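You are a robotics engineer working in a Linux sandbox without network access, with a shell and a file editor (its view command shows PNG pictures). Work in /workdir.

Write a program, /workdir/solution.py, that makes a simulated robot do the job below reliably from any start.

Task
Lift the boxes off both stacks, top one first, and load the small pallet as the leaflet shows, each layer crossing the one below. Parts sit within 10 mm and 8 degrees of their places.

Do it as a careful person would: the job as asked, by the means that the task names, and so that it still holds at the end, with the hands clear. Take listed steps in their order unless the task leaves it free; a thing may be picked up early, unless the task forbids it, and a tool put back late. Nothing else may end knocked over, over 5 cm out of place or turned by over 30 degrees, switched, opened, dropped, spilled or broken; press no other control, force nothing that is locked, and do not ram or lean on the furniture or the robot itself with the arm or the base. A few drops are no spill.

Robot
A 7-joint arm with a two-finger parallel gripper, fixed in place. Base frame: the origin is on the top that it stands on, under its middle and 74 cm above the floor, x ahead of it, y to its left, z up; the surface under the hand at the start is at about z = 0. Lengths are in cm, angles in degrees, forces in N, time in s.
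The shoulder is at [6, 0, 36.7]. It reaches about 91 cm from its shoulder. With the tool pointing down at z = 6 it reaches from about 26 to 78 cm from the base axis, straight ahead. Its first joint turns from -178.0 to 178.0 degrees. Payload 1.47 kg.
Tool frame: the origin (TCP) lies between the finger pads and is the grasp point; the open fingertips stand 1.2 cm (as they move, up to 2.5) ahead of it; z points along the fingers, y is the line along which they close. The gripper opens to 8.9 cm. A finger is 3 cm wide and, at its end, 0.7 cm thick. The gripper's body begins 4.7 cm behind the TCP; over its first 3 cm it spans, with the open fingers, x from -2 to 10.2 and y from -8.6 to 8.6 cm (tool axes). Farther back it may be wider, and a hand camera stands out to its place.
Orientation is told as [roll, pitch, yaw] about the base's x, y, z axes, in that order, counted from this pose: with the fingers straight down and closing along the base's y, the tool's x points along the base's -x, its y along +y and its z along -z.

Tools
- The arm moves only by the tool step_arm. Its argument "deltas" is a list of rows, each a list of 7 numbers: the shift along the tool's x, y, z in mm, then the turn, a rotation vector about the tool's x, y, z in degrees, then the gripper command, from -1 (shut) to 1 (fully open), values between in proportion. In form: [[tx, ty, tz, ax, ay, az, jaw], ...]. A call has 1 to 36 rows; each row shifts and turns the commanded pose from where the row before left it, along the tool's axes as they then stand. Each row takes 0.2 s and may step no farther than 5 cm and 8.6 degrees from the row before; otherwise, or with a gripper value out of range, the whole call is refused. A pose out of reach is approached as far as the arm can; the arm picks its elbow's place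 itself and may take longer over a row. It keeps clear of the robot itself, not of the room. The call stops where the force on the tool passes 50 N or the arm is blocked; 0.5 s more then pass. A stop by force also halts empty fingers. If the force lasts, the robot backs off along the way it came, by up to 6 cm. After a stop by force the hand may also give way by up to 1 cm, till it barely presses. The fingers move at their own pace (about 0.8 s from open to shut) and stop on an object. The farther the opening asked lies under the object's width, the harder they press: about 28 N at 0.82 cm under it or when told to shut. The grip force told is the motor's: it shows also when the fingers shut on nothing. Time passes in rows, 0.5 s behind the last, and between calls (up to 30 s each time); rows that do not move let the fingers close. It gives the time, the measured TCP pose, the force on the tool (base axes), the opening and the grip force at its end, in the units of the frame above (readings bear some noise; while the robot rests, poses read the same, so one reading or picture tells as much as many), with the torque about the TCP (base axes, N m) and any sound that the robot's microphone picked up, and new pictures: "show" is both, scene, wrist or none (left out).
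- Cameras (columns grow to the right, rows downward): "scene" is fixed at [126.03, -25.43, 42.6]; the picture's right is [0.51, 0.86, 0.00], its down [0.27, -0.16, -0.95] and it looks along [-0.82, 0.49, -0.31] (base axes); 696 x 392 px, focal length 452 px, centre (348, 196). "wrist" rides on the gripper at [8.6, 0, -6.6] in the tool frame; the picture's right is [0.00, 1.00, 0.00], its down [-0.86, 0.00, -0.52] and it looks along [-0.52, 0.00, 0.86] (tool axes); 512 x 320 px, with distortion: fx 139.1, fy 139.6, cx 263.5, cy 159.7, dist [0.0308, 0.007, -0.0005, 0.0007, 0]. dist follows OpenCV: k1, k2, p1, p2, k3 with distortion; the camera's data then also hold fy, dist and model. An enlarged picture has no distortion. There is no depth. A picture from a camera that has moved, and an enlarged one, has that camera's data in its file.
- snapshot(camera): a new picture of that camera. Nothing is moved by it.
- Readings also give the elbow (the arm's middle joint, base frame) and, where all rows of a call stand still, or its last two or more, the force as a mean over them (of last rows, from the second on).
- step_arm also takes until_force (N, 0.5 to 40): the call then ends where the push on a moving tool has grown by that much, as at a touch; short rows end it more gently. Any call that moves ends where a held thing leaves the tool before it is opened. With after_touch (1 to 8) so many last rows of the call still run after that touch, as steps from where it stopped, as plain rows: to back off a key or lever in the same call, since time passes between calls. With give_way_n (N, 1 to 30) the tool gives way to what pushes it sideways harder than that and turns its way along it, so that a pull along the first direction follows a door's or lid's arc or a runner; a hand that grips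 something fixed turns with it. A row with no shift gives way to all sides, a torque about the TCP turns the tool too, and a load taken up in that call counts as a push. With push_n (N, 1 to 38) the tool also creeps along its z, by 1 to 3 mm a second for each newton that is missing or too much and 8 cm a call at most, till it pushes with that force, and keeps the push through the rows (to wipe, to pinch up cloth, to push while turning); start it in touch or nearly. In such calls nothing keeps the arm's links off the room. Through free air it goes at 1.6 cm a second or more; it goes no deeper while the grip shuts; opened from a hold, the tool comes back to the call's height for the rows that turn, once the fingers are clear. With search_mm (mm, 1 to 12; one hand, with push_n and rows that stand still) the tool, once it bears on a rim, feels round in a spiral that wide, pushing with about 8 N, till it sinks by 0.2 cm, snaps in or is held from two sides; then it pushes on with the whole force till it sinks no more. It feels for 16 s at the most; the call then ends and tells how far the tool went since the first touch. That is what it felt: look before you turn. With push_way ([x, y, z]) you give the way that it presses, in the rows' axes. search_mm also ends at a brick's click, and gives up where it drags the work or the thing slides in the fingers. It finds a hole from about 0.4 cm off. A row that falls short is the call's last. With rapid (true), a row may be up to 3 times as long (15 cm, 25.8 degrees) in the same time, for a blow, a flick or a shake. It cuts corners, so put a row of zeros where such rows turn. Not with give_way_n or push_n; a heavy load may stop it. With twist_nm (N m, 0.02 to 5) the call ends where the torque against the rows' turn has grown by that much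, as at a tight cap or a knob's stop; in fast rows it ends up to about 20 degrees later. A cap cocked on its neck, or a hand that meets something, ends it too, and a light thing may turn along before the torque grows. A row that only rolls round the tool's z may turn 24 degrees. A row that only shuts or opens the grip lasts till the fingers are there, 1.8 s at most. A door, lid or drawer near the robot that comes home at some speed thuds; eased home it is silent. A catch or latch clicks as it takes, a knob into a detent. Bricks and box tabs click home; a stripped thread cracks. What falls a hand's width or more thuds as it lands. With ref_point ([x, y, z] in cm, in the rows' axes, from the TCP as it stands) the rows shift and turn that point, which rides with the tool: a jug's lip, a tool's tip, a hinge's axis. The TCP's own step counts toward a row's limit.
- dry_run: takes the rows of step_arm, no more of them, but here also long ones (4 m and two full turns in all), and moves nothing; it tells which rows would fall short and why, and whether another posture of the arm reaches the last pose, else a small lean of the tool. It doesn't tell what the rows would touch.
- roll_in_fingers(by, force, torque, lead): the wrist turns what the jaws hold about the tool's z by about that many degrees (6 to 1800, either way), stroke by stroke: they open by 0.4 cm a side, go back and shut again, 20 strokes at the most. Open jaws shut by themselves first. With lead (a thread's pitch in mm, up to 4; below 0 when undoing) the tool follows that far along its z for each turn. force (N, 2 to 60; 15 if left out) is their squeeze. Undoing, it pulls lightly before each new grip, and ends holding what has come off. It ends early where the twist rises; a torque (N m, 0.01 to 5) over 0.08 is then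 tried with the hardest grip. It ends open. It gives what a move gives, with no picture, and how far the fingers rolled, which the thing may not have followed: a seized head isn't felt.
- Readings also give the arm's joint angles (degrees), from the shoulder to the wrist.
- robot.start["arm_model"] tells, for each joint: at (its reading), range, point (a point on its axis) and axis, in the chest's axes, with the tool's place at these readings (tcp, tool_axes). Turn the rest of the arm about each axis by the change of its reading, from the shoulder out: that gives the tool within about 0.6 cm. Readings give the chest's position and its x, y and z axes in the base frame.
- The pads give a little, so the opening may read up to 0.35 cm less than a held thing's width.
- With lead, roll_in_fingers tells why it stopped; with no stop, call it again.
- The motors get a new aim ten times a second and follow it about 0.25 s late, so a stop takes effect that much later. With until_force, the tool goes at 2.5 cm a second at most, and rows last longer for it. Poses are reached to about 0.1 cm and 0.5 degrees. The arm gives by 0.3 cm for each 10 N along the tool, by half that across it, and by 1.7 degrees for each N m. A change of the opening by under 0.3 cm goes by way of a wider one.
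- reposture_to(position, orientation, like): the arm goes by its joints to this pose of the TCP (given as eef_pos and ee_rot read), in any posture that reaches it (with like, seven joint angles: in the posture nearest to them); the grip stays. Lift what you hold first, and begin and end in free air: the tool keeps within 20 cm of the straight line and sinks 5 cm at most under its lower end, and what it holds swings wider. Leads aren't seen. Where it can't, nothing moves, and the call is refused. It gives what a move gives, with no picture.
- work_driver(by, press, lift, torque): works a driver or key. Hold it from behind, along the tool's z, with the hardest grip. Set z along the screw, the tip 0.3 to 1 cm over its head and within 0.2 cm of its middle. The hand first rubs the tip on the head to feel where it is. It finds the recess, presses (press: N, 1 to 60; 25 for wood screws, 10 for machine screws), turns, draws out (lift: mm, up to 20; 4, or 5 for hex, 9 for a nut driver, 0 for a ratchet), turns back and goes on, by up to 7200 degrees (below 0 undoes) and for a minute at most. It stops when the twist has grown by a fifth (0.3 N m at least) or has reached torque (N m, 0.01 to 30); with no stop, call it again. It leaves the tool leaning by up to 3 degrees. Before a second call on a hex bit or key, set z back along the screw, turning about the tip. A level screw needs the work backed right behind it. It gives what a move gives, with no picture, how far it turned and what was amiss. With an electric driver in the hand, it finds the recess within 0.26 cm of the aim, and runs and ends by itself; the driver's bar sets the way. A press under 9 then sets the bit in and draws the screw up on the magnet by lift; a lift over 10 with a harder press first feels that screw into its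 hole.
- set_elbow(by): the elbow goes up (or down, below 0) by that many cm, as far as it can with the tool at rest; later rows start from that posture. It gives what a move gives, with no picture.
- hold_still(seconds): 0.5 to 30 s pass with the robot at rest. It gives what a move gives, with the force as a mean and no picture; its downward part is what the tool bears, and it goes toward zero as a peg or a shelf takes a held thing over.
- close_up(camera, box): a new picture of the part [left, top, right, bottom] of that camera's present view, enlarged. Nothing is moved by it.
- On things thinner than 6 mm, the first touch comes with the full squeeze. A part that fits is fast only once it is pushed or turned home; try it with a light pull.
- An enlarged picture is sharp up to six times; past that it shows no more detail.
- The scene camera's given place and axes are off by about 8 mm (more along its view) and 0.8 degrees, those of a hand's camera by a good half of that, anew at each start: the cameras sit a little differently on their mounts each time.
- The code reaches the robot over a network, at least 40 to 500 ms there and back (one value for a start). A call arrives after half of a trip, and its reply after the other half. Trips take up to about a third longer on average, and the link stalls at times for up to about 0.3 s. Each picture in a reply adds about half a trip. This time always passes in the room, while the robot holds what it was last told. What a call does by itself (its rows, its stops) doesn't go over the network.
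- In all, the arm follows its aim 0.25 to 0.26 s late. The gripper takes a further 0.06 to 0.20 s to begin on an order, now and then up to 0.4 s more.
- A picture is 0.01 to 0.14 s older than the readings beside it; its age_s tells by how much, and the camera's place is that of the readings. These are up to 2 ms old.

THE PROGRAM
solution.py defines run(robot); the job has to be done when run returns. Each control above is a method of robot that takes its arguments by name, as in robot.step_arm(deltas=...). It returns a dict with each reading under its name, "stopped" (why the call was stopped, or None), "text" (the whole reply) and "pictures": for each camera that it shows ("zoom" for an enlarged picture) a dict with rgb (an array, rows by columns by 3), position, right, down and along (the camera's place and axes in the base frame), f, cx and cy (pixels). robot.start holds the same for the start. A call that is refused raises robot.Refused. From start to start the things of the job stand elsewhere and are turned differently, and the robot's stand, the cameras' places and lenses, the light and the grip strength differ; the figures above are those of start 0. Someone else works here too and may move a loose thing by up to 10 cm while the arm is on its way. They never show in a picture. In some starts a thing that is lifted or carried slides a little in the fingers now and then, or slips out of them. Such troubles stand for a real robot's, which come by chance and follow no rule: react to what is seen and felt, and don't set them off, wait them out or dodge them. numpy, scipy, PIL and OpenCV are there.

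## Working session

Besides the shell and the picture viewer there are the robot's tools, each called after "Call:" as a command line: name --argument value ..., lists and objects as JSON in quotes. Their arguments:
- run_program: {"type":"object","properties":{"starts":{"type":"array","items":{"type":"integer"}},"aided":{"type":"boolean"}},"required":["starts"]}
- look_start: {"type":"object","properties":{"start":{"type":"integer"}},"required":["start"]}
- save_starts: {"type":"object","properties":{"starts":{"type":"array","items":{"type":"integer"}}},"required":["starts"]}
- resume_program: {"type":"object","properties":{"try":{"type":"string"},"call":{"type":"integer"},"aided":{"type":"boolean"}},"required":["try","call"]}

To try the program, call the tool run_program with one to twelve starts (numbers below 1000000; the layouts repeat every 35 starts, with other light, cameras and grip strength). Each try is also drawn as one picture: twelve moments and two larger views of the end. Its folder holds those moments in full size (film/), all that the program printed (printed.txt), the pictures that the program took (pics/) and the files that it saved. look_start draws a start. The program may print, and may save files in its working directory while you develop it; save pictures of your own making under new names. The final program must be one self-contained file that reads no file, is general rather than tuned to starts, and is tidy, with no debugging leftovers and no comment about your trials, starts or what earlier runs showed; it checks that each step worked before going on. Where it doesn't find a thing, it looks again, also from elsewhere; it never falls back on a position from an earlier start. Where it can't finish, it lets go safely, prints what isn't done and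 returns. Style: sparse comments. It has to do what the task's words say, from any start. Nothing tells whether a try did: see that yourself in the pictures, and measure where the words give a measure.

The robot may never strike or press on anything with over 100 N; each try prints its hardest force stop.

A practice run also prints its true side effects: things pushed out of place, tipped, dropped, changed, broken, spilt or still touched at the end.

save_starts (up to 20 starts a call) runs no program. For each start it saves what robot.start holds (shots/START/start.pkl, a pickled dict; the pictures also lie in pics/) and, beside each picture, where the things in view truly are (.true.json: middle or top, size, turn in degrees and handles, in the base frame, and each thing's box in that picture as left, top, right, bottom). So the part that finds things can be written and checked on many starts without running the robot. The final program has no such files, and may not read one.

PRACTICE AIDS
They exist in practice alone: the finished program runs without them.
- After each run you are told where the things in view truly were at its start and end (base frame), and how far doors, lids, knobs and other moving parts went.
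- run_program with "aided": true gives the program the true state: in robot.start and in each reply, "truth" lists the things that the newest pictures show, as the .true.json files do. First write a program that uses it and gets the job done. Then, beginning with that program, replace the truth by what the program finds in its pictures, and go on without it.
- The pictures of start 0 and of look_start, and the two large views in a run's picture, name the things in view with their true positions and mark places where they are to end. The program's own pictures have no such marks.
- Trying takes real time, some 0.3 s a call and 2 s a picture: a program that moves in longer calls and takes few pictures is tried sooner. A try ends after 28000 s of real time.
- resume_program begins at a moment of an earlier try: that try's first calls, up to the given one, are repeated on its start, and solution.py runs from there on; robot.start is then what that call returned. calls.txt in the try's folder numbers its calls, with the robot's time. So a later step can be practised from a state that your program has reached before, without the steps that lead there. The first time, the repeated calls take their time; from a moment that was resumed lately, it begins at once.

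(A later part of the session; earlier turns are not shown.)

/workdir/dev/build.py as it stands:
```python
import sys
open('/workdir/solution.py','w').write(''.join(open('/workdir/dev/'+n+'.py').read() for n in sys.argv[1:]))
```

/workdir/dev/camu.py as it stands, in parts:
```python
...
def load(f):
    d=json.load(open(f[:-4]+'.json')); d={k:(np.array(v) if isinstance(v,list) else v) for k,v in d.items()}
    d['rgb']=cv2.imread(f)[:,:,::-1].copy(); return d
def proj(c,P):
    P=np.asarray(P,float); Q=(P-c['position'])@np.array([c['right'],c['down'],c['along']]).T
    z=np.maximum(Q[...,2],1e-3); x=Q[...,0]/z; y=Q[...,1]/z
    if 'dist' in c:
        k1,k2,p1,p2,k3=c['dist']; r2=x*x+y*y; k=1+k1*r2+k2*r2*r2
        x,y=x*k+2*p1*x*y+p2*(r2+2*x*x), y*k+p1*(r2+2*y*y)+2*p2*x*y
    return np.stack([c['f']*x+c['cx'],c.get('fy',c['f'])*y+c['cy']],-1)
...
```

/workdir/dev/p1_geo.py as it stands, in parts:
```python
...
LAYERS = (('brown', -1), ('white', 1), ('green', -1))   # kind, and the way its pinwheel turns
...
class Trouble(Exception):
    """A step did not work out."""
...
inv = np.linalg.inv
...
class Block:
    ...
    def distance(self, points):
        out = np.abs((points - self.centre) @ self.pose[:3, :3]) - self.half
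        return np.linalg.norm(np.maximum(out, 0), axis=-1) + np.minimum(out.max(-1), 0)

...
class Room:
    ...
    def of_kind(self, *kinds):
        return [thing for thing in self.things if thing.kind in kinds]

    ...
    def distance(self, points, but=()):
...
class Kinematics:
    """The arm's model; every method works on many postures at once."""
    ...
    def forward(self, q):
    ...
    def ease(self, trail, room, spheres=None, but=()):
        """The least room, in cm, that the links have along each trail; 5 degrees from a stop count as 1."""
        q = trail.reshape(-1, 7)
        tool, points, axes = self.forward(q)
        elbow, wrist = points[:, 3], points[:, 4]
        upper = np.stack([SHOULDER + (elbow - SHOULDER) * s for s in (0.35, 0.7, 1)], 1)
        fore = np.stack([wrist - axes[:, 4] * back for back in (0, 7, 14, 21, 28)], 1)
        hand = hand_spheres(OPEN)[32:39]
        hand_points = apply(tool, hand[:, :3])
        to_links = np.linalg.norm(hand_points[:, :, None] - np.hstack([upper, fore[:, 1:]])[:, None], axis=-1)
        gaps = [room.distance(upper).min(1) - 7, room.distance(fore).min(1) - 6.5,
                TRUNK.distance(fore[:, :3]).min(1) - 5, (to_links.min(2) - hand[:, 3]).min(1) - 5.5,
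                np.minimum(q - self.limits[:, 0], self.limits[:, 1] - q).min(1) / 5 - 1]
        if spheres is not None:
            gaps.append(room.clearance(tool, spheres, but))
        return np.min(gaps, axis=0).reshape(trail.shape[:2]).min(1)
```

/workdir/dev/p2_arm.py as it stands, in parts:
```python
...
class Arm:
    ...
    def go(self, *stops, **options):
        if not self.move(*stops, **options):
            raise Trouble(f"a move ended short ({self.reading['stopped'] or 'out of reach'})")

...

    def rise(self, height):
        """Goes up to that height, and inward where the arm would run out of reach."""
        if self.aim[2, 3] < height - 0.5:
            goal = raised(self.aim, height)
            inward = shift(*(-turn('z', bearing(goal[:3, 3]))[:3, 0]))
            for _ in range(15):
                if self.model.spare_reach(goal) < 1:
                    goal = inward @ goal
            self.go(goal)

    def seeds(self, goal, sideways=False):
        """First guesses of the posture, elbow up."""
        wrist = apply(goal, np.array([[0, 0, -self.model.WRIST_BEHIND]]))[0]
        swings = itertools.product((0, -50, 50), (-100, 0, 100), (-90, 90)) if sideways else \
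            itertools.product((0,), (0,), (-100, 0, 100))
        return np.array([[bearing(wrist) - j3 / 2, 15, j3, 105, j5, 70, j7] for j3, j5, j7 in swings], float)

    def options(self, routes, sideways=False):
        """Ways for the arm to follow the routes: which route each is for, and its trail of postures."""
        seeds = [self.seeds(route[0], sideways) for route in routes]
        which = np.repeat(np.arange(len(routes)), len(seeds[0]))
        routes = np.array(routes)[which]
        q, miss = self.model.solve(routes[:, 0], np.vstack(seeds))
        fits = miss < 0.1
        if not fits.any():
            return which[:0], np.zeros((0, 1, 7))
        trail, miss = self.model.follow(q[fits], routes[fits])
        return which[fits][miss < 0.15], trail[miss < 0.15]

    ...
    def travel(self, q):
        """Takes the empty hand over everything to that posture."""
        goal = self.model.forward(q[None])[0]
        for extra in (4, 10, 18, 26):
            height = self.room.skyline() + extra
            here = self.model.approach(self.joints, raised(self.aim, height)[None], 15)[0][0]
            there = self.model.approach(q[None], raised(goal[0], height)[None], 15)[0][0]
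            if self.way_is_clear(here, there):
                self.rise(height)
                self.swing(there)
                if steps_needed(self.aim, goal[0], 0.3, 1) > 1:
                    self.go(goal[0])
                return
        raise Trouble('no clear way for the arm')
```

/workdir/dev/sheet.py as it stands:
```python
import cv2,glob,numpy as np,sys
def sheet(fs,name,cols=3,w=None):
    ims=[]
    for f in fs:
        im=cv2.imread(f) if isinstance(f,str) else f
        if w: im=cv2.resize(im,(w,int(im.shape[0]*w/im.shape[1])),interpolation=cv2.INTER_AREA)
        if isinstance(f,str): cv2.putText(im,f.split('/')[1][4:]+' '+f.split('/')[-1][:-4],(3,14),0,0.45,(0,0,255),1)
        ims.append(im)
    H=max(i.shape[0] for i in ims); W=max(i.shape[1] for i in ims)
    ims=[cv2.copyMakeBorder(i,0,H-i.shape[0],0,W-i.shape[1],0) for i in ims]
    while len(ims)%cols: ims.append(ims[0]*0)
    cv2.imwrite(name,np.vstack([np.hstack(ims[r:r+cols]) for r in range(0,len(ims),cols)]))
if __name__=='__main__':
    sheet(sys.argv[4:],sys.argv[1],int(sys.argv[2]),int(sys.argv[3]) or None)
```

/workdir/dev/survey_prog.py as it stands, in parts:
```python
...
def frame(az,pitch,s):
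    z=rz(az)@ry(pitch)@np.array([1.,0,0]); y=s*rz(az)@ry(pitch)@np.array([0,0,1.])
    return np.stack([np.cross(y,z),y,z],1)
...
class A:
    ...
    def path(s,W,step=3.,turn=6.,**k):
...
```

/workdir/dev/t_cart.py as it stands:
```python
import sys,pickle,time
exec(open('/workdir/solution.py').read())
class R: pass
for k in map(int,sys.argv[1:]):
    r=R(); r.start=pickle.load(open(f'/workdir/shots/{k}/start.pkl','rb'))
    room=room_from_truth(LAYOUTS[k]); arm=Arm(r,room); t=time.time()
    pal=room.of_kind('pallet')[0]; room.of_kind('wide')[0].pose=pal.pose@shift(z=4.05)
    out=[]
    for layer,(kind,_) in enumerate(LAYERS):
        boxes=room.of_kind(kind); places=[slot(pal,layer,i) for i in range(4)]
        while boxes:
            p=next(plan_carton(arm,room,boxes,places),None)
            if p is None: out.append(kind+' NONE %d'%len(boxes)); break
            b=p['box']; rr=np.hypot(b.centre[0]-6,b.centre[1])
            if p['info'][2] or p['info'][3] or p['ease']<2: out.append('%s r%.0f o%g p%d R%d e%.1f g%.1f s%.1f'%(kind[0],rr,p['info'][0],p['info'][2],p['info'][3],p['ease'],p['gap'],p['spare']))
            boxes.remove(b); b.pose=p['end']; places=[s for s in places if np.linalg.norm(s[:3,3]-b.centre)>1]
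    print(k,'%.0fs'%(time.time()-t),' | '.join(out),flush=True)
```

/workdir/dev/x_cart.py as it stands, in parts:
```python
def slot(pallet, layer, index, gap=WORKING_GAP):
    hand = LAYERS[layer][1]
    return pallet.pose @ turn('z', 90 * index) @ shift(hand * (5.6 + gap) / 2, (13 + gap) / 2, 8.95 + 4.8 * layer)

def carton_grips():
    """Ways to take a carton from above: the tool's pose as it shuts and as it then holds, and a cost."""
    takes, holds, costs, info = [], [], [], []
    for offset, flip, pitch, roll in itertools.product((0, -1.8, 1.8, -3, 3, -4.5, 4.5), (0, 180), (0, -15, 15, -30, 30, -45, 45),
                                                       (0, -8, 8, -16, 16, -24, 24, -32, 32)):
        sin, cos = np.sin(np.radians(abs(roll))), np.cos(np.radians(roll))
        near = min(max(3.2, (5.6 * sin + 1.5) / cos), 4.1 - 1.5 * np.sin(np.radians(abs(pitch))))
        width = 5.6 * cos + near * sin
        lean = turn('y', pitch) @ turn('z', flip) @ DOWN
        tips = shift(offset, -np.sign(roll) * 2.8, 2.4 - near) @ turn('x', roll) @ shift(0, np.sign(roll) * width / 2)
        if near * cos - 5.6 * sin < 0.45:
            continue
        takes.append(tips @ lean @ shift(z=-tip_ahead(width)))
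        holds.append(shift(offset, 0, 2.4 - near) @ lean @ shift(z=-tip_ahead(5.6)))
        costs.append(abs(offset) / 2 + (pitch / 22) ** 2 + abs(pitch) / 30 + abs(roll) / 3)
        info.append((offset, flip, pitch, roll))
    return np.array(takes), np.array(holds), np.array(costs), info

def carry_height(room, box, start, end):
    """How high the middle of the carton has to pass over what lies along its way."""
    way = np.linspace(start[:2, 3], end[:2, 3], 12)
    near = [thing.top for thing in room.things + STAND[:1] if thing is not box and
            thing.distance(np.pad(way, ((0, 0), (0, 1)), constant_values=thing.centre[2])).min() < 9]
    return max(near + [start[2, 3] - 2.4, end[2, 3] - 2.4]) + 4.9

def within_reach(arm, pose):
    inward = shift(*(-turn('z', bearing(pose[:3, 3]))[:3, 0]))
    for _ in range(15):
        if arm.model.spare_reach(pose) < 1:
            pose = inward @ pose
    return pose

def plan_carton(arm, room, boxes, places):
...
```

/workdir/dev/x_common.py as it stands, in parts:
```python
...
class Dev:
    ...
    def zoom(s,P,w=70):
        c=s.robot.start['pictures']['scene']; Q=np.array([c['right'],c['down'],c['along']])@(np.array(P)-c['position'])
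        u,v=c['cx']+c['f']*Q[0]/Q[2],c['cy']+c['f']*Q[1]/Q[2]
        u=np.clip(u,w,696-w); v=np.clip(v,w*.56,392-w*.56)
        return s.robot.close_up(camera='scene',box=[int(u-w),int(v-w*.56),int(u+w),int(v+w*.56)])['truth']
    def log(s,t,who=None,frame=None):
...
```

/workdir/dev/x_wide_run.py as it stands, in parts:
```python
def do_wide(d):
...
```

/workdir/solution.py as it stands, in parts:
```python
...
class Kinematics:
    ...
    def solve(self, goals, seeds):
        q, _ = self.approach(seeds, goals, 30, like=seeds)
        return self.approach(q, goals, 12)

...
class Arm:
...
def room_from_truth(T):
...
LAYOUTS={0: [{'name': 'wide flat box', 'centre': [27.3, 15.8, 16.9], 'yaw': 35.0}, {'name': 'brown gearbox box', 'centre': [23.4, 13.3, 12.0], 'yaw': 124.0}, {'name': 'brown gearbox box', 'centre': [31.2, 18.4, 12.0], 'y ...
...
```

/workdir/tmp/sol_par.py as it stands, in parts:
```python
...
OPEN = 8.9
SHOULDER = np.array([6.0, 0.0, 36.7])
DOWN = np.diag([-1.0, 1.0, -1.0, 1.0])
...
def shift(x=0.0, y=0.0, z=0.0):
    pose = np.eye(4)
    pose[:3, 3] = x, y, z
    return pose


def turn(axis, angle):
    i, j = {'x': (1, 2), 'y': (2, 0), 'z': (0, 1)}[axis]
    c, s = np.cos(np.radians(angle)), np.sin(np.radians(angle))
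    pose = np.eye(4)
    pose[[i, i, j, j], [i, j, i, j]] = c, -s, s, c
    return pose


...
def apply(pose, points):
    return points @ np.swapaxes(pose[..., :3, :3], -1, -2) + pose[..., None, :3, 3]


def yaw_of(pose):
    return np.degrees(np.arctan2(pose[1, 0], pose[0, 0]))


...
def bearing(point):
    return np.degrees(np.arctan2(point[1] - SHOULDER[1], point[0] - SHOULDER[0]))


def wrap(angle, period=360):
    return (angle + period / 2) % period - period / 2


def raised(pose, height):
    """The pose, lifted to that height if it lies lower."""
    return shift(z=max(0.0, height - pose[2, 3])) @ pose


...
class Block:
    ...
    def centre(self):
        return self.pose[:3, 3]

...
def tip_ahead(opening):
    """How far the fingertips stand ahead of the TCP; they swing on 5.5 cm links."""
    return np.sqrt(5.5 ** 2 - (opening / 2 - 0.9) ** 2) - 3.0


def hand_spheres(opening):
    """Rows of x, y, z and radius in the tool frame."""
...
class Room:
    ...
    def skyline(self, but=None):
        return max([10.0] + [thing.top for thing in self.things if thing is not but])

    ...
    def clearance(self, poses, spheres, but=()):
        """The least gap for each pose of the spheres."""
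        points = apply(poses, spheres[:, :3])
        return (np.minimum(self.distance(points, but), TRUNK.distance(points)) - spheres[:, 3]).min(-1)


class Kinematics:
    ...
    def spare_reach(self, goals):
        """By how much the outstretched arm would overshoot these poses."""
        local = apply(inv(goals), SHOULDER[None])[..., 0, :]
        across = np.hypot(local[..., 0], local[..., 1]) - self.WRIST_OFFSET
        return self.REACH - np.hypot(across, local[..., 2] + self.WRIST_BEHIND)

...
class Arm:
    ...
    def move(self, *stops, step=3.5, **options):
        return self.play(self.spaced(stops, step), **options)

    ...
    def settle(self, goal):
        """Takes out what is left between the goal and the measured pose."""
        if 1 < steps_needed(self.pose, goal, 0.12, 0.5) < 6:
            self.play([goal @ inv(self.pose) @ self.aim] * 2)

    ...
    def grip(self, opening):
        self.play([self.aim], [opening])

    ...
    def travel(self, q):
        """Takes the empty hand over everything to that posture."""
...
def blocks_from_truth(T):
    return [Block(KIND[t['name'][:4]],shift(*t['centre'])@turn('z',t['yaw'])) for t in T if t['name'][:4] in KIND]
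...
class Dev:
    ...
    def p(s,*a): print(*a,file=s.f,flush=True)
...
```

```bash
cd /workdir; python3 - <<'E'
s=open('dev/p2_arm.py').read()
old=s[s.index("        wrist = apply(goal, np.array([[0, 0, -self.model.WRIST_BEHIND]]))[0]"):s.index("    def options(")]
new='''        heading = bearing(apply(goal, np.array([[0, 0, -self.model.WRIST_BEHIND]]))[0])
        wrists = itertools.product((-100, 0, 100), (-90, 90)) if sideways else [(0, wrap(heading - yaw_of(goal)))]
        return np.array([[heading - j3 / 2, 15, j3, 105, j5, 70, j7] for j5, j7 in wrists for j3 in (0, -50, 50)])

'''
s=s.replace(old,new)
old=s[s.index("    def rise(self"):s.index("    def seeds(")]
new='''    def at_height(self, pose, height):
        """The pose lifted to that height, and drawn in or out as far as the arm's reach asks."""
        pose, outward = raised(pose, height), turn('z', bearing(pose[:3, 3]))[:3, 0]
        for _ in range(15):
            spare = self.model.spare_reach(pose)
            pose = shift(*(outward * (int(spare > 44) - int(spare < 1)))) @ pose
        return pose

    def rise(self, height):
        if self.aim[2, 3] < height - 0.5:
            self.go(self.at_height(self.aim, height))

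'''
s=s.replace(old,new)
s=s.replace("raised(self.aim, height)[None], 15)","self.at_height(self.aim, height)[None], 15)").replace("raised(goal[0], height)[None], 15)","self.at_height(goal[0], height)[None], 15)")
open('dev/p2_arm.py','w').write(s)
s=open('dev/x_cart.py').read()
s=s[:s.index("def within_reach")]+'''def plan_carton(arm, room, box, places):
    takes, holds, costs, info = carton_grips()
    hand, fingers = hand_spheres(OPEN)[24:], hand_spheres(8.0)[:24]

    def strain(poses, backs):
        floor = poses[0, 2, 3] - 4
        but = [box] + [thing for thing in room.things if thing.top < floor + 3]
        gap = np.min([np.minimum(room.clearance(poses @ shift(z=-back), fingers, but) + 0.4,
                                 room.clearance(poses @ shift(z=-back), hand)) for back in backs], 0)
        spare = arm.model.spare_reach(poses)
        return np.where((gap > 0.6) & (spare > 0.3), 3 * np.maximum(0, 1.5 - gap) + np.maximum(0, 2 - spare) + np.maximum(0, spare - 42), np.inf)

    ends = [place @ turn('z', end) for place in places for end in (0, 180)]
    poses = box.pose @ takes
    inboard = poses[:, :3, 0] @ turn('z', bearing(box.centre))[:3, 0] < -0.5
    twists = [abs(wrap(yaw_of(end) - bearing(end[:3, 3]) - yaw_of(box.pose) + bearing(box.centre))) for end in ends]
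    totals = np.array([strain(end @ holds, [0]) + twist / 120 for end, twist in zip(ends, twists)]) + costs + strain(poses, [0, 4, 8]) + inboard
    totals[totals > np.sort(totals, axis=0)[1]] = np.inf
    order = np.argsort(totals, axis=None)[:np.isfinite(totals).sum()]
    found = []
    for first in range(0, min(len(order), 400), 25):
        batch = list(zip(*np.unravel_index(order[first:first + 25], totals.shape)))
        if found and found[0]['score'] < totals[batch[0]] + 0.5:
            break
        routes = []
        for e, g in batch:
            take, put, height = poses[g], ends[e] @ holds[g], carry_height(room, box, box.pose, ends[e])
            before = take @ shift(z=-8.5)
            routes.append([arm.at_height(before, room.skyline() + 4), before, take, arm.at_height(take, take[2, 3] + height - box.centre[2]),
                           shift(z=height - ends[e][2, 3]) @ put, put, put @ shift(z=-8)])
        which, trails = arm.options(routes)
        if not len(which):
            continue
        eases = arm.model.ease(trails, room, hand[8:], [box])
        for i, trail, ease in zip(which, trails, eases):
            e, g = batch[i]
            if ease > 0.3:
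                score = totals[e, g] + 2 * max(0, 2.5 - ease) + np.abs(trail[:, [2, 6]]).max(0).sum() / 300
                found.append(dict(box=box, take=takes[g], hold=holds[g], end=ends[e], route=routes[i], trail=trail, info=info[g], ease=ease, score=score, spare=arm.model.spare_reach(poses[g])))
        found.sort(key=lambda plan: plan['score'])
    return found

def urgency(box, pallet):
    return min(np.linalg.norm((box.centre - pallet.centre)[:2]), 90 - np.linalg.norm((box.centre - SHOULDER)[:2]))
'''
open('dev/x_cart.py','w').write(s)
s=open('dev/t_cart.py').read()
s=s.replace("p=next(plan_carton(arm,room,boxes,places),None)","b=min(boxes,key=lambda b:urgency(b,pal)); p=(plan_carton(arm,room,b,places) or [None])[0]")
s=s.replace("out.append(kind+' NONE %d'%len(boxes)); break","out.append(kind+' NONE r%.0f'%np.hypot(b.centre[0]-6,b.centre[1])); boxes.remove(b); b.pose=places.pop(); continue")
s=s.replace("if p['info'][2] or p['info'][3] or p['ease']<2:","if abs(p['info'][2])>15 or abs(p['info'][3])>8 or p['ease']<1.2:").replace(" g%.1f s%.1f'"," s%.1f'").replace("p['gap'],","")
open('dev/t_cart.py','w').write(s)
E
python3 dev/build.py p1_geo p2_arm truthroom x_layouts x_common x_wide x_cart; (python3 dev/t_cart.py $(seq 0 2 34) > tmp/a.txt & python3 dev/t_cart.py $(seq 1 2 34) > tmp/b.txt; wait); sort -n tmp/a.txt tmp/b.txt
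```

```text
0 4s b r77 o0 p0 R16 e5.5 s1.7 | b r22 o1.8 p30 R8 e2.4 s42.0 | w r77 o0 p0 R16 e5.4 s1.4 | w r22 o1.8 p0 R16 e2.2 s43.1 | g r77 o0 p15 R16 e3.1 s1.8 | g r64 o-4.5 p15 R-16 e2.6 s2.1 | g r22 o1.8 p0 R16 e2.2 s42.2
1 4s 
2 4s w r23 o1.8 p15 R-16 e2.2 s39.2 | g r23 o3 p0 R-16 e1.6 s43.8
3 4s 
4 4s 
5 4s 
6 4s b r82 o0 p0 R32 e6.7 s2.9 | w r82 o0 p0 R32 e6.4 s2.3 | green NONE r82
7 4s b r61 o-4.5 p30 R0 e1.4 s11.9 | w r61 o1.8 p30 R0 e2.4 s11.6
8 4s 
9 4s 
10 4s 
11 4s b r83 o1.8 p15 R24 e5.7 s0.8 | w r83 o1.8 p15 R24 e5.2 s0.3 | w r26 o4.5 p30 R0 e3.3 s31.2 | g r83 o4.5 p0 R32 e2.7 s0.8
12 4s w r25 o3 p-30 R0 e2.3 s36.1
13 4s g r80 o0 p-30 R0 e3.7 s2.6
14 4s b r22 o3 p-30 R0 e2.3 s40.2
15 4s w r21 o3 p-30 R0 e2.3 s39.9
16 4s b r78 o0 p0 R16 e8.1 s1.5 | w r77 o0 p0 R16 e7.2 s1.3 | w r31 o-4.5 p-30 R0 e3.7 s23.6 | g r78 o0 p15 R16 e6.2 s1.7
17 4s b r80 o0 p30 R0 e4.0 s3.2 | w r80 o0 p30 R0 e6.4 s2.9
18 4s w r53 o1.8 p0 R-16 e3.8 s12.6 | g r34 o3 p0 R-16 e3.0 s40.6 | g r53 o3 p0 R-16 e3.1 s11.4
19 4s 
20 4s 
21 4s 
22 4s b r82 o-1.8 p0 R32 e3.1 s2.1 | w r82 o-1.8 p15 R24 e3.1 s0.7 | g r82 o4.5 p30 R24 e2.4 s0.7
23 4s b r81 o4.5 p30 R0 e4.6 s0.9 | w r81 o4.5 p30 R0 e4.6 s0.7 | g r81 o3 p30 R8 e3.0 s0.8 | g r22 o1.8 p0 R16 e2.4 s42.0
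24 4s 
25 4s b r81 o0 p30 R0 e5.3 s1.1 | w r81 o1.8 p30 R0 e5.1 s1.4 | g r81 o3 p30 R0 e2.9 s1.4
26 4s 
27 4s b r82 o0 p-30 R0 e3.0 s2.1 | b r18 o-1.8 p0 R24 e2.1 s43.5 | w r82 o0 p-30 R0 e3.9 s1.6 | w r18 o-1.8 p0 R32 e3.3 s39.7 | g r82 o-1.8 p-30 R0 e2.4 s2.6 | g r18 o1.8 p30 R8 e2.1 s42.5
28 4s b r82 o0 p15 R-24 e7.1 s0.8 | b r21 o-1.8 p0 R16 e2.1 s43.7 | w r82 o0 p0 R-32 e6.0 s2.2 | w r21 o-1.8 p-30 R8 e2.4 s42.1 | green NONE r82 | g r21 o-1.8 p-30 R8 e2.4 s40.9
29 4s b r82 o-4.5 p0 R-32 e2.3 s2.4 | w r82 o-4.5 p0 R-32 e2.2 s1.7 | g r82 o-4.5 p0 R-32 e0.8 s0.6
30 4s 
31 4s 
32 4s b r20 o1.8 p15 R16 e2.5 s42.6 | w r20 o1.8 p30 R8 e2.2 s42.5 | g r20 o1.8 p30 R8 e2.4 s41.1
33 4s b r82 o-1.8 p-30 R0 e3.7 s2.1 | w r82 o-1.8 p-30 R0 e5.0 s1.7
34 4s b r83 o0 p-30 R0 e3.9 s1.1 | w r83 o-1.8 p-30 R0 e4.2 s2.4 | g r83 o-1.8 p-30 R8 e1.4 s1.1
```

```bash
cd /workdir; ls runs/012_start0/film | head -30; cat runs/012_start0/calls.txt | head -30; cat runs/012_start0/pics/030_zoom.json
```

```text
00_0s.png
01_7s.png
02_7s.png
03_12s.png
04_18s.png
05_25s.png
06_25s.png
07_30s.png
08_37s.png
09_43s.png
10_43s.png
11_43s.png
1 6.6 s reposture_to
2 8.6 s step_arm
3 11.5 s step_arm
4 11.8 s close_up
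5 14.4 s step_arm
6 14.7 s close_up
7 16.7 s step_arm
8 18.1 s step_arm
9 18.4 s close_up
10 23.1 s step_arm
11 24.5 s step_arm
12 24.9 s close_up
13 26.6 s step_arm
14 29.4 s step_arm
15 29.8 s close_up
16 32.5 s step_arm
17 32.8 s close_up
18 36.9 s step_arm
19 37.2 s close_up
20 40.0 s step_arm
21 40.4 s close_up
22 42.7 s step_arm
23 43.0 s close_up
{"position": [126.03, -25.43, 42.6], "right": [0.5135, 0.8581, 0.0], "down": [0.2663, -0.1593, -0.9506], "along": [-0.8158, 0.4881, -0.3103], "f": 1430.0, "cx": 610.6, "cy": 276.7, "age_s": 0.029}
```

```bash
cd /workdir; cat > tmp/ov.py <<'E'
import pickle,sys
sys.path.insert(0,'dev'); from camu import *
exec(open('/workdir/dev/p1_geo.py').read())
out=[]
for k,f,q in ((0,'runs/012_start0/film/10_43s.png',[-25, 26, 3, 116, 55, 81, 126]),(1,'runs/013_start1/film/11_*',[-44, -4, -3, 145, 0, 39, 0])):
    import glob; f=glob.glob(f)[0]
    st=pickle.load(open(f'shots/{k}/start.pkl','rb')); K=Kinematics(st); c=st['pictures']['scene']; c={a:np.array(b) for a,b in c.items()}
    im=cv2.imread(f); print(im.shape); s=2*696/im.shape[1]; im=cv2.resize(im,None,fx=s,fy=s,interpolation=cv2.INTER_CUBIC)
    T,P,A=K.forward(np.array([q],float)); P,A,T=P[0],A[0],T[0]
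    def circ(p,r,col):
        u=proj(c,p)*2; z=(p-c['position'])@c['along']; cv2.circle(im,tuple(u.astype(int)),int(2*c['f']*r/z),col,1)
    for b in (0,7,14,21,28): circ(P[4]-A[4]*b,4.5,(0,0,255))
    for b in (0,7): circ(P[4]-A[4]*b-A[5]*4.5,3.5,(0,255,0))
    circ(P[3],6,(255,0,0)); circ(P[6],4.5,(255,0,255))
    for x in hand_spheres(OPEN)[32:]: circ(apply(T,x[None,:3])[0],x[3],(0,255,255))
    out.append(im[:600])
cv2.imwrite('tmp/s.png',np.vstack(out))
E
python3 tmp/ov.py
```

```text
(400, 640, 3)
(400, 640, 3)
```

View /workdir/tmp/s.png

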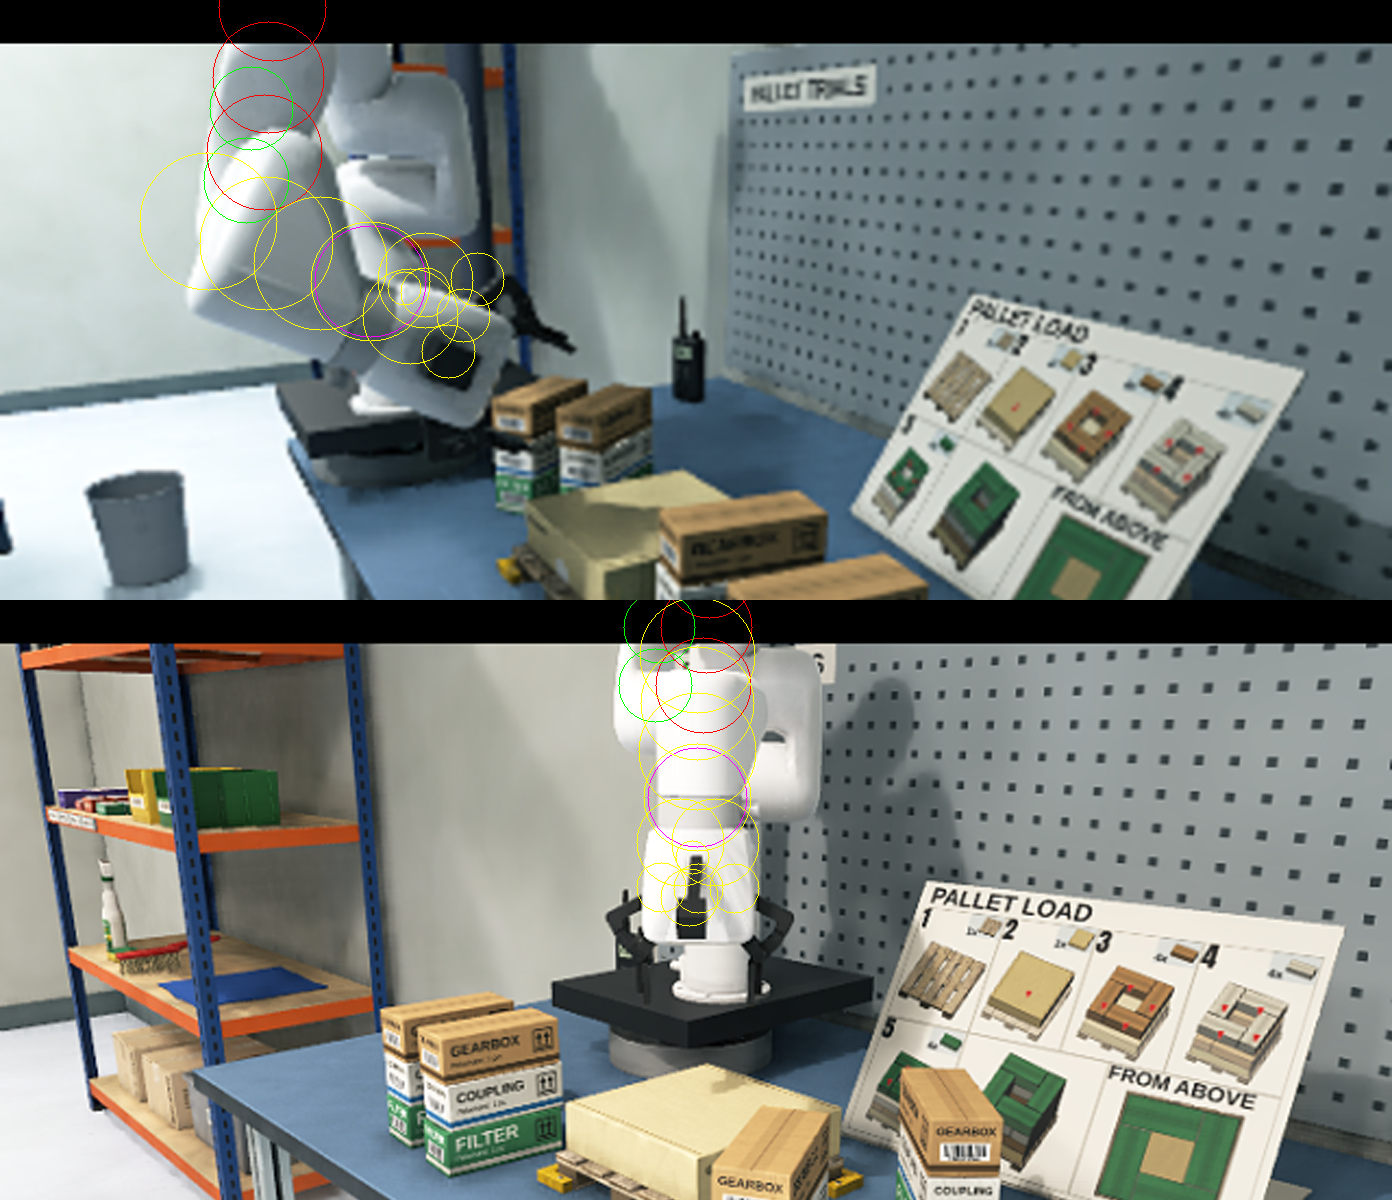

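```bash
cd /workdir; python3 - <<'E'
s=open('dev/p1_geo.py').read()
s=s.replace("""        hand = hand_spheres(OPEN)[32:39]
""","""        bulge = fore[:, :3] - 4.5 * axes[:, None, 5]
        hand = hand_spheres(OPEN)[32:39]
""")
s=s.replace("room.distance(fore).min(1) - 6.5,","room.distance(fore).min(1) - 4.8, room.distance(bulge).min(1) - 4,")
open('dev/p1_geo.py','w').write(s)
E
cat > dev/x_cart_run.py <<'E'

def sync(d, thing):
    T = [b for b in blocks_from_truth(d.zoom(thing.centre, 110)) if b.kind == thing.kind]
    if not T: d.p('   not seen', thing.kind); return
    b = min(T, key=lambda b: np.linalg.norm(b.centre - thing.centre))
    e = np.linalg.norm(b.centre - thing.centre)
    if e > 0.3: d.p('   MOVED', thing.kind, thing.centre, b.centre, yaw_of(thing.pose), yaw_of(b.pose))
    if e < 11 and not any(np.linalg.norm(b.centre - o.centre) < 1 for o in d.room.things if o is not thing): thing.pose = b.pose

def do_carton(d, box, places):
    arm, room = d.arm, d.room
    sync(d, box)
    plans = plan_carton(arm, room, box, places)
    if not plans: raise Trouble('no plan')
    p = plans[0]; above, before, take, lifted, over, put, away = p['route']; end = p['end']; kind = box.kind
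    d.p('==', kind, box.centre, p['info'], 'ease %.1f spare %.1f' % (p['ease'], p['spare']))
    source = box.pose
    arm.travel(p['trail'][0])
    arm.jaw = OPEN if p['info'][3] else 8.0
    arm.go(before); arm.settle(before)
    arm.move(take, step=1.2, until_force=8); arm.settle(take); d.log('in')
    arm.grip(0); d.log('shut', kind if p['info'][3] else None, source)
    arm.go(shift(z=2) @ take, lifted, step=2.5); d.log('lift', kind, arm.pose @ inv(p['hold']))
    arm.go(over); d.log('over', kind, arm.pose @ inv(p['hold']))
    side = shift(*(0.4 * (end[:3, 3] - room.of_kind('pallet')[0].centre) * [1, 1, 0] / 7))
    arm.go(shift(z=5.8) @ side @ put)
    arm.move(shift(z=0.8) @ side @ put, step=1, until_force=5)
    arm.go(shift(z=0.8) @ put, step=0.5); arm.settle(shift(z=0.8) @ put)
    arm.move(shift(z=-1.8) @ arm.aim, step=0.25, until_force=2.5); d.log('down')
    arm.grip(8.0); arm.go(away, step=2); d.log('left', kind, end)
    box.pose = end

def run(robot):
    d = Dev(robot); arm, room = d.arm, d.room
    do_wide(d)
    pal = room.of_kind('pallet')[0]
    for layer, (kind, _) in enumerate(LAYERS):
        boxes = room.of_kind(kind); places = [slot(pal, layer, i) for i in range(4)]
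        while boxes:
            b = min(boxes, key=lambda b: urgency(b, pal))
            do_carton(d, b, places)
            boxes.remove(b); places = [s for s in places if np.linalg.norm(s[:3, 3] - b.centre) > 1]
    arm.rise(40)
E
sed -i 's/np.linalg.norm(np.array(t\[.centre.\])-s.arm.pose\[:3,3\])<20:/np.linalg.norm(np.array(t["centre"])-(s.arm.pose if frame is None else frame)[:3,3])<(20 if who=="wide" else 5):/; s/r\[.stopped.\] or .., r.get/(r["stopped"] or "")[:40], r.get/' dev/x_common.py
python3 dev/build.py p1_geo p2_arm truthroom x_layouts x_common x_wide x_wide_run x_cart x_cart_run; python3 dev/t_cart.py 6 28 29
```

```text
6 4s b r82 o0 p0 R32 e6.7 s2.9 | w r82 o0 p0 R32 e7.1 s2.3 | green NONE r82
28 4s b r82 o0 p15 R-24 e7.1 s0.8 | b r21 o-1.8 p0 R16 e2.1 s43.7 | w r82 o0 p0 R-32 e6.0 s2.2 | w r21 o-1.8 p-30 R8 e2.4 s42.1 | green NONE r82 | g r21 o-1.8 p-30 R8 e2.4 s40.9
29 4s b r82 o-4.5 p0 R-32 e2.3 s2.4 | w r82 o-4.5 p0 R-32 e2.2 s1.7 | g r82 o-4.5 p0 R-32 e2.5 s0.6
```

Call:
run_program --starts '[29]' --aided true

```text
start 29: the program crashed; ended at 53 s after 32 calls; force stops 0; side effects: none; picture: runs/014_start29/film.png
truly, at the start (base frame, cm): wide flat box middle [25.0, 22.7, 16.9], turned -2.0 degrees; brown gearbox box middle [20.3, 23.0, 12.0], turned 87.0 degrees; brown gearbox box middle [29.6, 22.5, 12.0], turned 86.0 degrees; brown gearbox box middle [72.5, 14.1, 12.0], turned -9.0 degrees; brown gearbox box middle [87.2, 14.0, 12.0], turned 100.0 degrees; white coupling box middle [20.2, 23.2, 7.2], turned 87.0 degrees; white coupling box middle [29.7, 22.7, 7.2], turned 87.0 degrees; white coupling box middle [72.8, 14.1, 7.2], turned -9.0 degrees; white coupling box middle [87.3, 13.9, 7.2],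 turned 100.0 degrees; green filter box middle [20.2, 23.0, 2.4], turned 86.0 degrees; green filter box middle [29.8, 22.3, 2.4], turned 86.0 degrees; green filter box middle [72.8, 14.1, 2.4], turned -9.0 degrees; green filter box middle [87.3, 13.6, 2.4], turned 101.0 degrees; small pallet middle [52.0, 12.0, 1.6], turned 0.0 degrees
truly, at the end (base frame, cm): wide flat box middle [42.4, 11.9, 5.6], turned -5.0 degrees; brown gearbox box middle [20.3, 23.0, 12.0], turned 87.0 degrees; brown gearbox box middle [29.7, 22.5, 12.0], turned 86.0 degrees; brown gearbox box middle [56.0, 11.7, 11.4], turned -6.0 degrees; brown gearbox box middle [68.5, 1.0, 2.4], turned 49.0 degrees; white coupling box middle [20.2, 23.2, 7.2], turned 87.0 degrees; white coupling box middle [29.7, 22.7, 7.2], turned 87.0 degrees; white coupling box middle [59.6, 12.0, 6.8], turned -6.0 degrees; white coupling box middle [78.6, 11.6, 4.5], turned 88.0 degrees; green filter box middle [20.2, 23.0, 2.4], turned 86.0 degrees; green filter box middle [68.7, 13.5, 2.4], turned -8.0 degrees; green filter box middle [85.4, 13.2, 3.6], turned 101.0 degrees; small pallet middle [51.8, 12.0, 1.6], turned 0.0 degrees; pallet load leaflet middle [70.4, 43.2, 13.3], turned -11.0 degrees
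Traceback (most recent call last):
  File "solution.py", line 654, in run
    do_carton(d, b, places)
    ~~~~~~~~~^^^^^^^^^^^^^^
  File "solution.py", line 637, in do_carton
    arm.go(over); d.log('over', kind, arm.pose @ inv(p['hold']))
    ~~~~~~^^^^^^
  File "solution.py", line 317, in go
    raise Trouble(f"a move ended short ({self.reading['stopped'] or 'out of reach'})")
<run_path>.Trouble: a move ended short (stopped in row 11: the held thing left the tool; the commanded pose is now the measured one)
```

```bash
cd /workdir; sed -n '18,200p' runs/014_start29/log.txt | cut -c1-190
```

```text
       wide flat box [ 0.3   0.1  -0.05] 0.0 tilt 0 [3.1, 8.1]
up 36.4 [52.34, 1.39, 21.96] [-67.3, -7.8, -161.7] q [-23, 41, 3, 92, 43, 100, -48] F [0.0, -0.6, 0.4] T [0.01, -0.02, -0.02] o 8.89 0.0  
== brown [87.2 14.  12. ] (-4.5, 180, 0, -32) ease 2.3 spare 2.4
in 45.6 [87.11, 9.42, 13.72] [32.1, 0.0, -79.9] q [5, 68, 3, 55, 0, 25, -95] F [0.9, -0.3, 0.4] T [-0.01, 0.02, 0.0] o 8.89 0.0  
shut 47.6 [87.12, 9.39, 13.86] [31.8, -0.1, -79.9] q [5, 68, 3, 54, 0, 26, -95] F [0.2, 0.3, 3.2] T [-0.04, 0.16, -0.02] o 6.77 27.4  
       brown gearbox box [0. 0. 0.] 0.0 tilt 0 [9.6, 14.4]
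lift 50.0 [87.15, 9.47, 20.96] [32.1, -0.1, -79.9] q [5, 61, 3, 56, -1, 31, -94] F [-0.8, -0.8, -1.2] T [-0.05, 0.08, 0.05] o 5.92 26.8  
```

View /workdir/runs/014_start29/film.png

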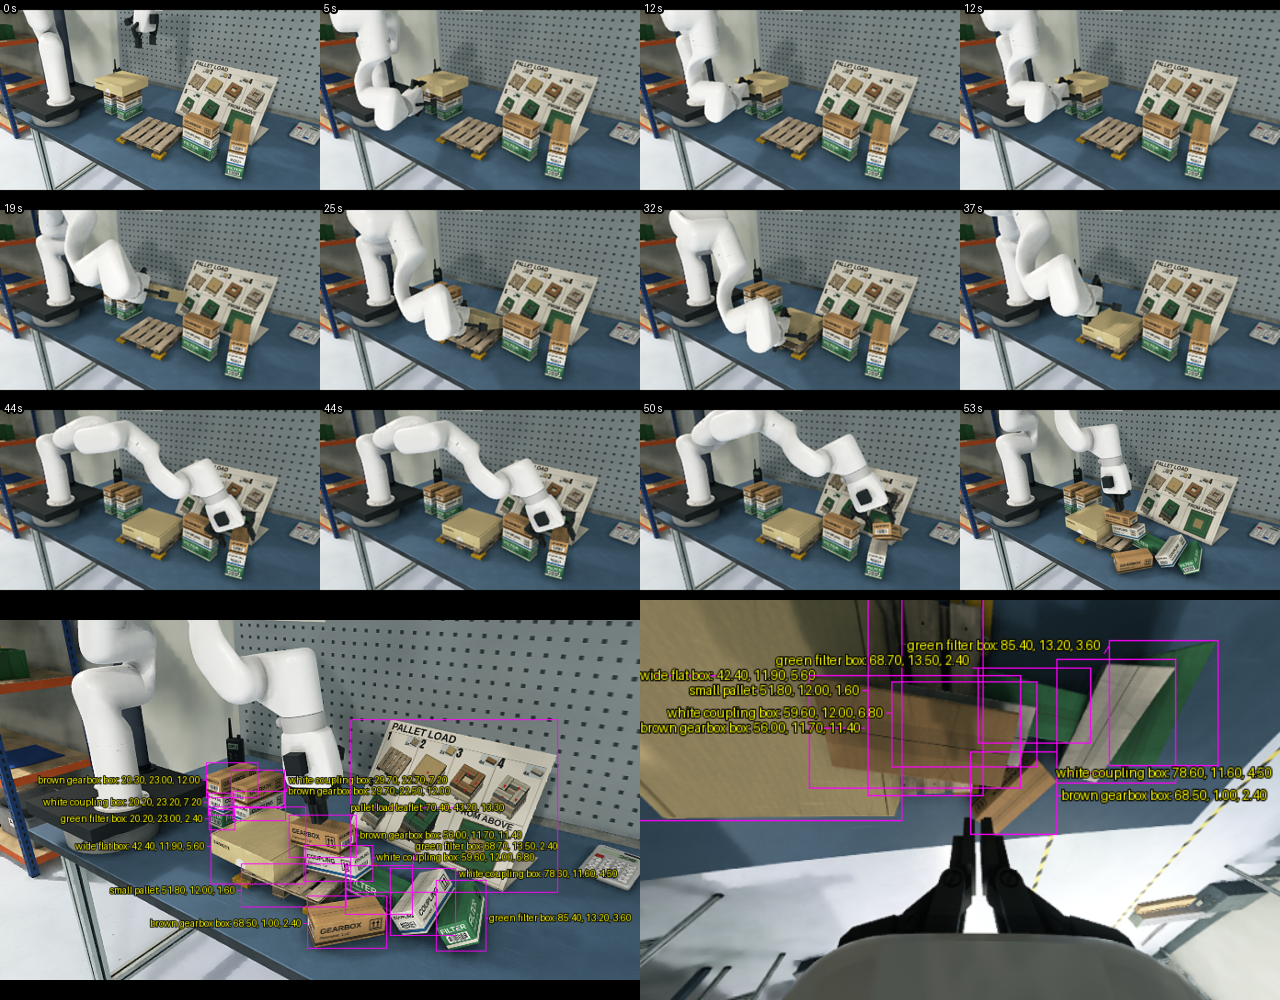

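```bash
cd /workdir; ls runs/014_start29/pics | tail -8; python3 dev/sheet.py tmp/s.png 2 696 $(ls runs/014_start29/pics/*zoom.png | tail -2)
```

```text
026_zoom.json
026_zoom.png
028_zoom.json
028_zoom.png
036_zoom.json
036_zoom.png
039_zoom.json
039_zoom.png
```

View /workdir/tmp/s.png

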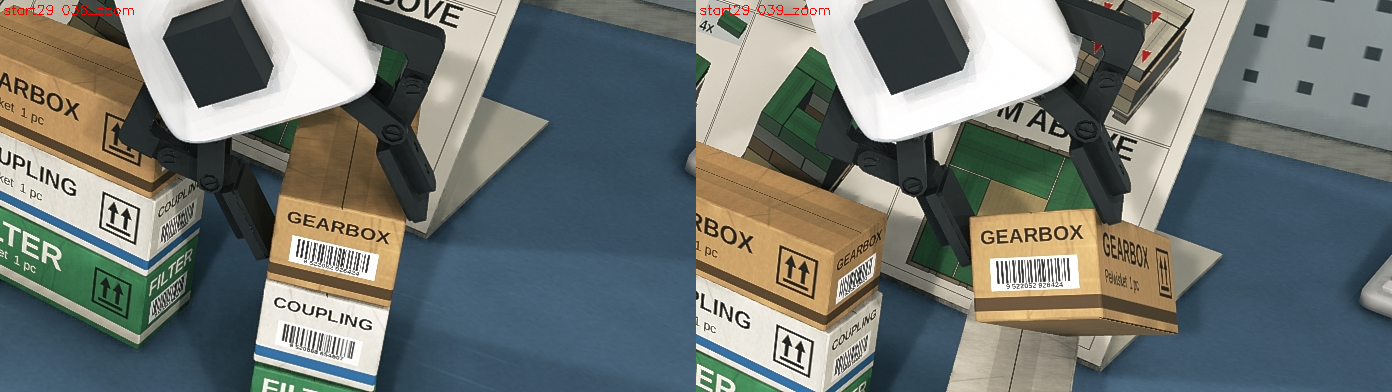

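```bash
cd /workdir; cat > tmp/dbg3.py <<'E'
import sys,pickle,time
exec(open('/workdir/solution.py').read())
class R: pass
for k in map(int,sys.argv[1:]):
    r=R(); r.start=pickle.load(open(f'/workdir/shots/{k}/start.pkl','rb'))
    room=room_from_truth(LAYOUTS[k]); arm=Arm(r,room); K=arm.model
    pal=room.of_kind('pallet')[0]; room.of_kind('wide')[0].pose=pal.pose@shift(z=4.05)
    for layer in (0,1):
        for i,b in enumerate(room.of_kind(LAYERS[layer][0])): b.pose=slot(pal,layer,i)
    box=max(room.of_kind('green'),key=lambda b:np.hypot(*b.centre[:2]))
    print(k,pal.centre,[b.centre for b in room.of_kind('green')],wrap(yaw_of(box.pose)-bearing(box.centre),180))
    takes,holds,costs,info=carton_grips(); P=box.pose@takes; sp=K.spare_reach(P)
    for g in np.where(sp>.3)[0]:
        if info[g][1]==180 or abs(info[g][0]) not in (0,4.5): continue
        seeds=arm.seeds(P[g]); q,m=K.solve(np.array([P[g]]*3),seeds); T,pts,ax=K.forward(q)
        fore=np.stack([pts[:,4]-ax[:,4]*b for b in (0,7,14,21,28)],1); bulge=fore[:,:3]-4.5*ax[:,None,5]
        print('  ',info[g],'sp %.1f'%sp[g],'hand %.1f'%room.clearance(P[g:g+1],hand_spheres(OPEN)[24:])[0],'fore',(room.distance(fore).min(1)-4.8).round(1),'bulge',(room.distance(bulge).min(1)-4).round(1),m.round(2),pts[0,4].round(1))
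E
python3 tmp/dbg3.py 6 28
```

```text
6 [57.   7.   1.6] [array([28.4, 14.6,  2.4]), array([36.9, 10.1,  2.4]), array([74. , -3.8,  2.4]), array([86.8, 14.5,  2.4])] 86.82625064063174
   (0, 0, 0, 32) sp 1.2 hand 3.1 fore [-1.5 -1.5 -1.4] bulge [-0.3 -0.9  0.5] [0. 0. 0.] [66.7 11.3 21. ]
   (-4.5, 0, 0, 32) sp 0.8 hand 3.1 fore [-1.5 -1.5 -1.3] bulge [-0.1 -0.6  0.7] [0. 0. 0.] [66.3 15.1 21.1]
   (4.5, 0, 0, 32) sp 1.3 hand 3.1 fore [-1.5 -1.4 -1.4] bulge [-0.5 -1.   0.2] [0. 0. 0.] [67.1  7.5 21. ]
28 [ 57.  -13.    1.6] [array([25.8, -6.5,  2.4]), array([35.1, -8.7,  2.4]), array([ 74. , -22. ,   2.4]), array([87.6, -7.1,  2.4])] -80.027229352299
   (0, 0, 0, -32) sp 1.2 hand 3.1 fore [-1.2 -0.9 -1.4] bulge [-1.3 -1.4 -1. ] [0. 0. 0.] [67.4 -6.6 21.2]
   (4.5, 0, 0, -32) sp 2.0 hand 3.1 fore [-1.4 -0.7 -1.5] bulge [-1.1 -1.3 -0.8] [0. 0. 0.] [66.9 -2.8 21.1]
```

```bash
cd /workdir; python3 - <<'E'
s=open('dev/x_cart.py').read()
old=s[s.index("def carton_grips"):s.index("def carry_height")]
new='''class Grip:
    """A way to take a carton from above: off its middle, pitched along it and rolled across it."""

    def __init__(self, offset, flip, pitch, roll):
        self.offset, self.roll, self.side = offset, roll, np.sign(roll) or 1
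        self.info = (offset, flip, pitch, roll)
        self.lean = turn('y', pitch) @ turn('z', flip) @ DOWN
        deepest, slope = 4.2 - 1.5 * np.sin(np.radians(abs(pitch))), np.radians(abs(roll))
        self.overlap = min(3.2, deepest * np.cos(slope) - 5.6 * np.sin(slope))
        weak = max(0, 2.4 - self.overlap)
        self.cost = abs(offset) * (0.5 + 2 * weak) + (pitch / 25) ** 2 + abs(pitch) / 30 + abs(roll) / 3 + 3 * weak
        self.take, self.hold = self.pose(roll), self.pose(0)

    def width(self, roll):
        return (5.6 + self.overlap * np.sin(np.radians(abs(roll)))) / np.cos(np.radians(roll))

    def pose(self, roll):
        """The tool in the carton's frame. A carton taken aslant swings flat about its upper edge."""
        width = self.width(roll)
        return (shift(self.offset, 2.8 * self.side, 2.4) @ turn('x', roll) @ shift(0, -self.side * width / 2, -self.overlap)
                @ self.lean @ shift(z=-tip_ahead(width)))

    def held(self, opening):
        rolls = np.linspace(0, abs(self.roll), 9)
        return self.pose(self.side * np.interp(opening + 0.05, self.width(rolls), rolls))

def either_way(*values):
    return [0] + [sign * value for value in values for sign in (1, -1)]

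GRIPS = [grip for grip in itertools.starmap(Grip, itertools.product(either_way(1.8, 3, 4.5), (0, 180), either_way(15, 30, 45), either_way(8, 14, 19, 23, 26, 29, 32)))
         if grip.overlap > 0.55 and abs(grip.offset) < 1.5 * grip.overlap]

def carton_grips():
    return np.array([g.take for g in GRIPS]), np.array([g.hold for g in GRIPS]), np.array([g.cost for g in GRIPS]), [g.info for g in GRIPS]

'''
s=s.replace(old,new).replace("dict(box=box, take","dict(grip=GRIPS[g], box=box, take")
open('dev/x_cart.py','w').write(s)
s=open('dev/x_cart_run.py').read()
s=s.replace("""    arm.go(shift(z=2) @ take, lifted, step=2.5); d.log('lift', kind, arm.pose @ inv(p['hold']))
    arm.go(over); d.log('over', kind, arm.pose @ inv(p['hold']))
""","""    g = p['grip']
    first = box.pose @ shift(0, -g.roll / 16, 2.5) @ g.take
    arm.go(first, step=0.8); arm.go(shift(z=2) @ lifted, step=2.5); d.log('lift', kind, arm.pose @ inv(g.held(arm.opening)))
    put = end @ g.held(arm.opening); over = raised(put, over[2, 3] + 2)
    arm.go(over); d.log('over', kind, arm.pose @ inv(g.held(arm.opening)))
""").replace("d.log('shut', kind if p['info'][3] else None, source)","d.log('shut')").replace("arm.settle(take); d.log('in')","arm.settle(take)")
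s=s.replace("    do_wide(d)\n    pal","    try: all_(d)\n    except Trouble as e:\n        print(e); d.p('TROUBLE', e); d.log('trouble')\n\ndef all_(d):\n    arm, room = d.arm, d.room\n    do_wide(d)\n    pal")
open('dev/x_cart_run.py','w').write(s)
E
python3 dev/build.py p1_geo p2_arm truthroom x_layouts x_common x_wide x_wide_run x_cart x_cart_run; (python3 dev/t_cart.py $(seq 0 2 34) > tmp/a.txt & python3 dev/t_cart.py $(seq 1 2 34) > tmp/b.txt; wait); sort -n tmp/a.txt tmp/b.txt | grep -E 'R-?(14|19|2|3)|NONE'
```

```text
0 3s b r77 o0 p15 R14 e4.0 s2.2 | b r22 o1.8 p30 R8 e2.7 s42.0 | w r77 o0 p15 R14 e5.2 s1.9 | w r64 o0 p0 R-14 e4.3 s2.4 | w r22 o3 p15 R14 e2.6 s42.0 | g r77 o0 p15 R14 e5.2 s0.9 | g r64 o0 p0 R-14 e3.2 s2.0 | g r22 o-1.8 p-30 R8 e1.9 s41.8
2 3s w r23 o1.8 p15 R-14 e1.7 s39.5 | g r23 o3 p0 R-14 e1.2 s43.7
6 3s b r82 o0 p0 R26 e7.0 s0.9 | w r82 o0 p0 R26 e6.4 s0.4 | green NONE r82
11 3s b r83 o0 p15 R26 e6.1 s0.8 | w r83 o0 p15 R29 e5.3 s1.1 | w r26 o4.5 p30 R0 e3.3 s31.2 | green NONE r83
16 3s b r78 o0 p15 R14 e4.4 s2.0 | w r77 o0 p15 R14 e5.0 s1.8 | w r31 o-4.5 p-30 R0 e3.7 s23.6 | g r78 o0 p15 R14 e6.0 s0.8
18 3s w r33 o0 p-15 R-14 e2.5 s32.0 | w r53 o3 p15 R-14 e2.6 s7.3 | g r34 o3 p15 R-14 e0.7 s45.1
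22 3s b r82 o1.8 p30 R19 e3.8 s0.5 | w r82 o0 p0 R26 e2.9 s0.3 | g r82 o0 p0 R29 e2.6 s0.3
23 3s b r81 o4.5 p30 R0 e4.6 s0.9 | w r81 o4.5 p30 R0 e4.6 s0.7 | g r81 o3 p30 R8 e3.1 s0.7 | g r22 o1.8 p15 R14 e3.3 s39.4
27 4s b r82 o0 p-30 R0 e3.0 s2.1 | b r18 o3 p15 R14 e1.6 s45.1 | w r82 o0 p-30 R0 e3.9 s1.6 | w r18 o-1.8 p-45 R8 e1.8 s43.3 | g r82 o-1.8 p-30 R0 e3.0 s2.6 | g r18 o1.8 p30 R8 e2.1 s42.5
28 3s b r82 o0 p0 R-26 e6.7 s0.9 | b r21 o-3 p-15 R14 e2.5 s42.6 | w r82 o0 p0 R-26 e6.2 s0.3 | w r21 o-1.8 p-30 R8 e2.6 s42.1 | green NONE r82 | g r21 o-1.8 p-30 R8 e2.8 s40.8
29 3s brown NONE r82 | white NONE r82 | green NONE r82
```

```bash
cd /workdir; python3 - <<'E'
s=open('dev/x_cart_run.py').read()
s=s.replace("""            b = min(boxes, key=lambda b: urgency(b, pal))
""","""            b = next((b for b in sorted(boxes, key=lambda b: urgency(b, pal)) if plan_carton(arm, room, b, places)), None)
            if b is None: raise Trouble('no plan')
""")
open('dev/x_cart_run.py','w').write(s)
E
python3 dev/build.py p1_geo p2_arm truthroom x_layouts x_common x_wide x_wide_run x_cart x_cart_run
```

```text
(no output)
```

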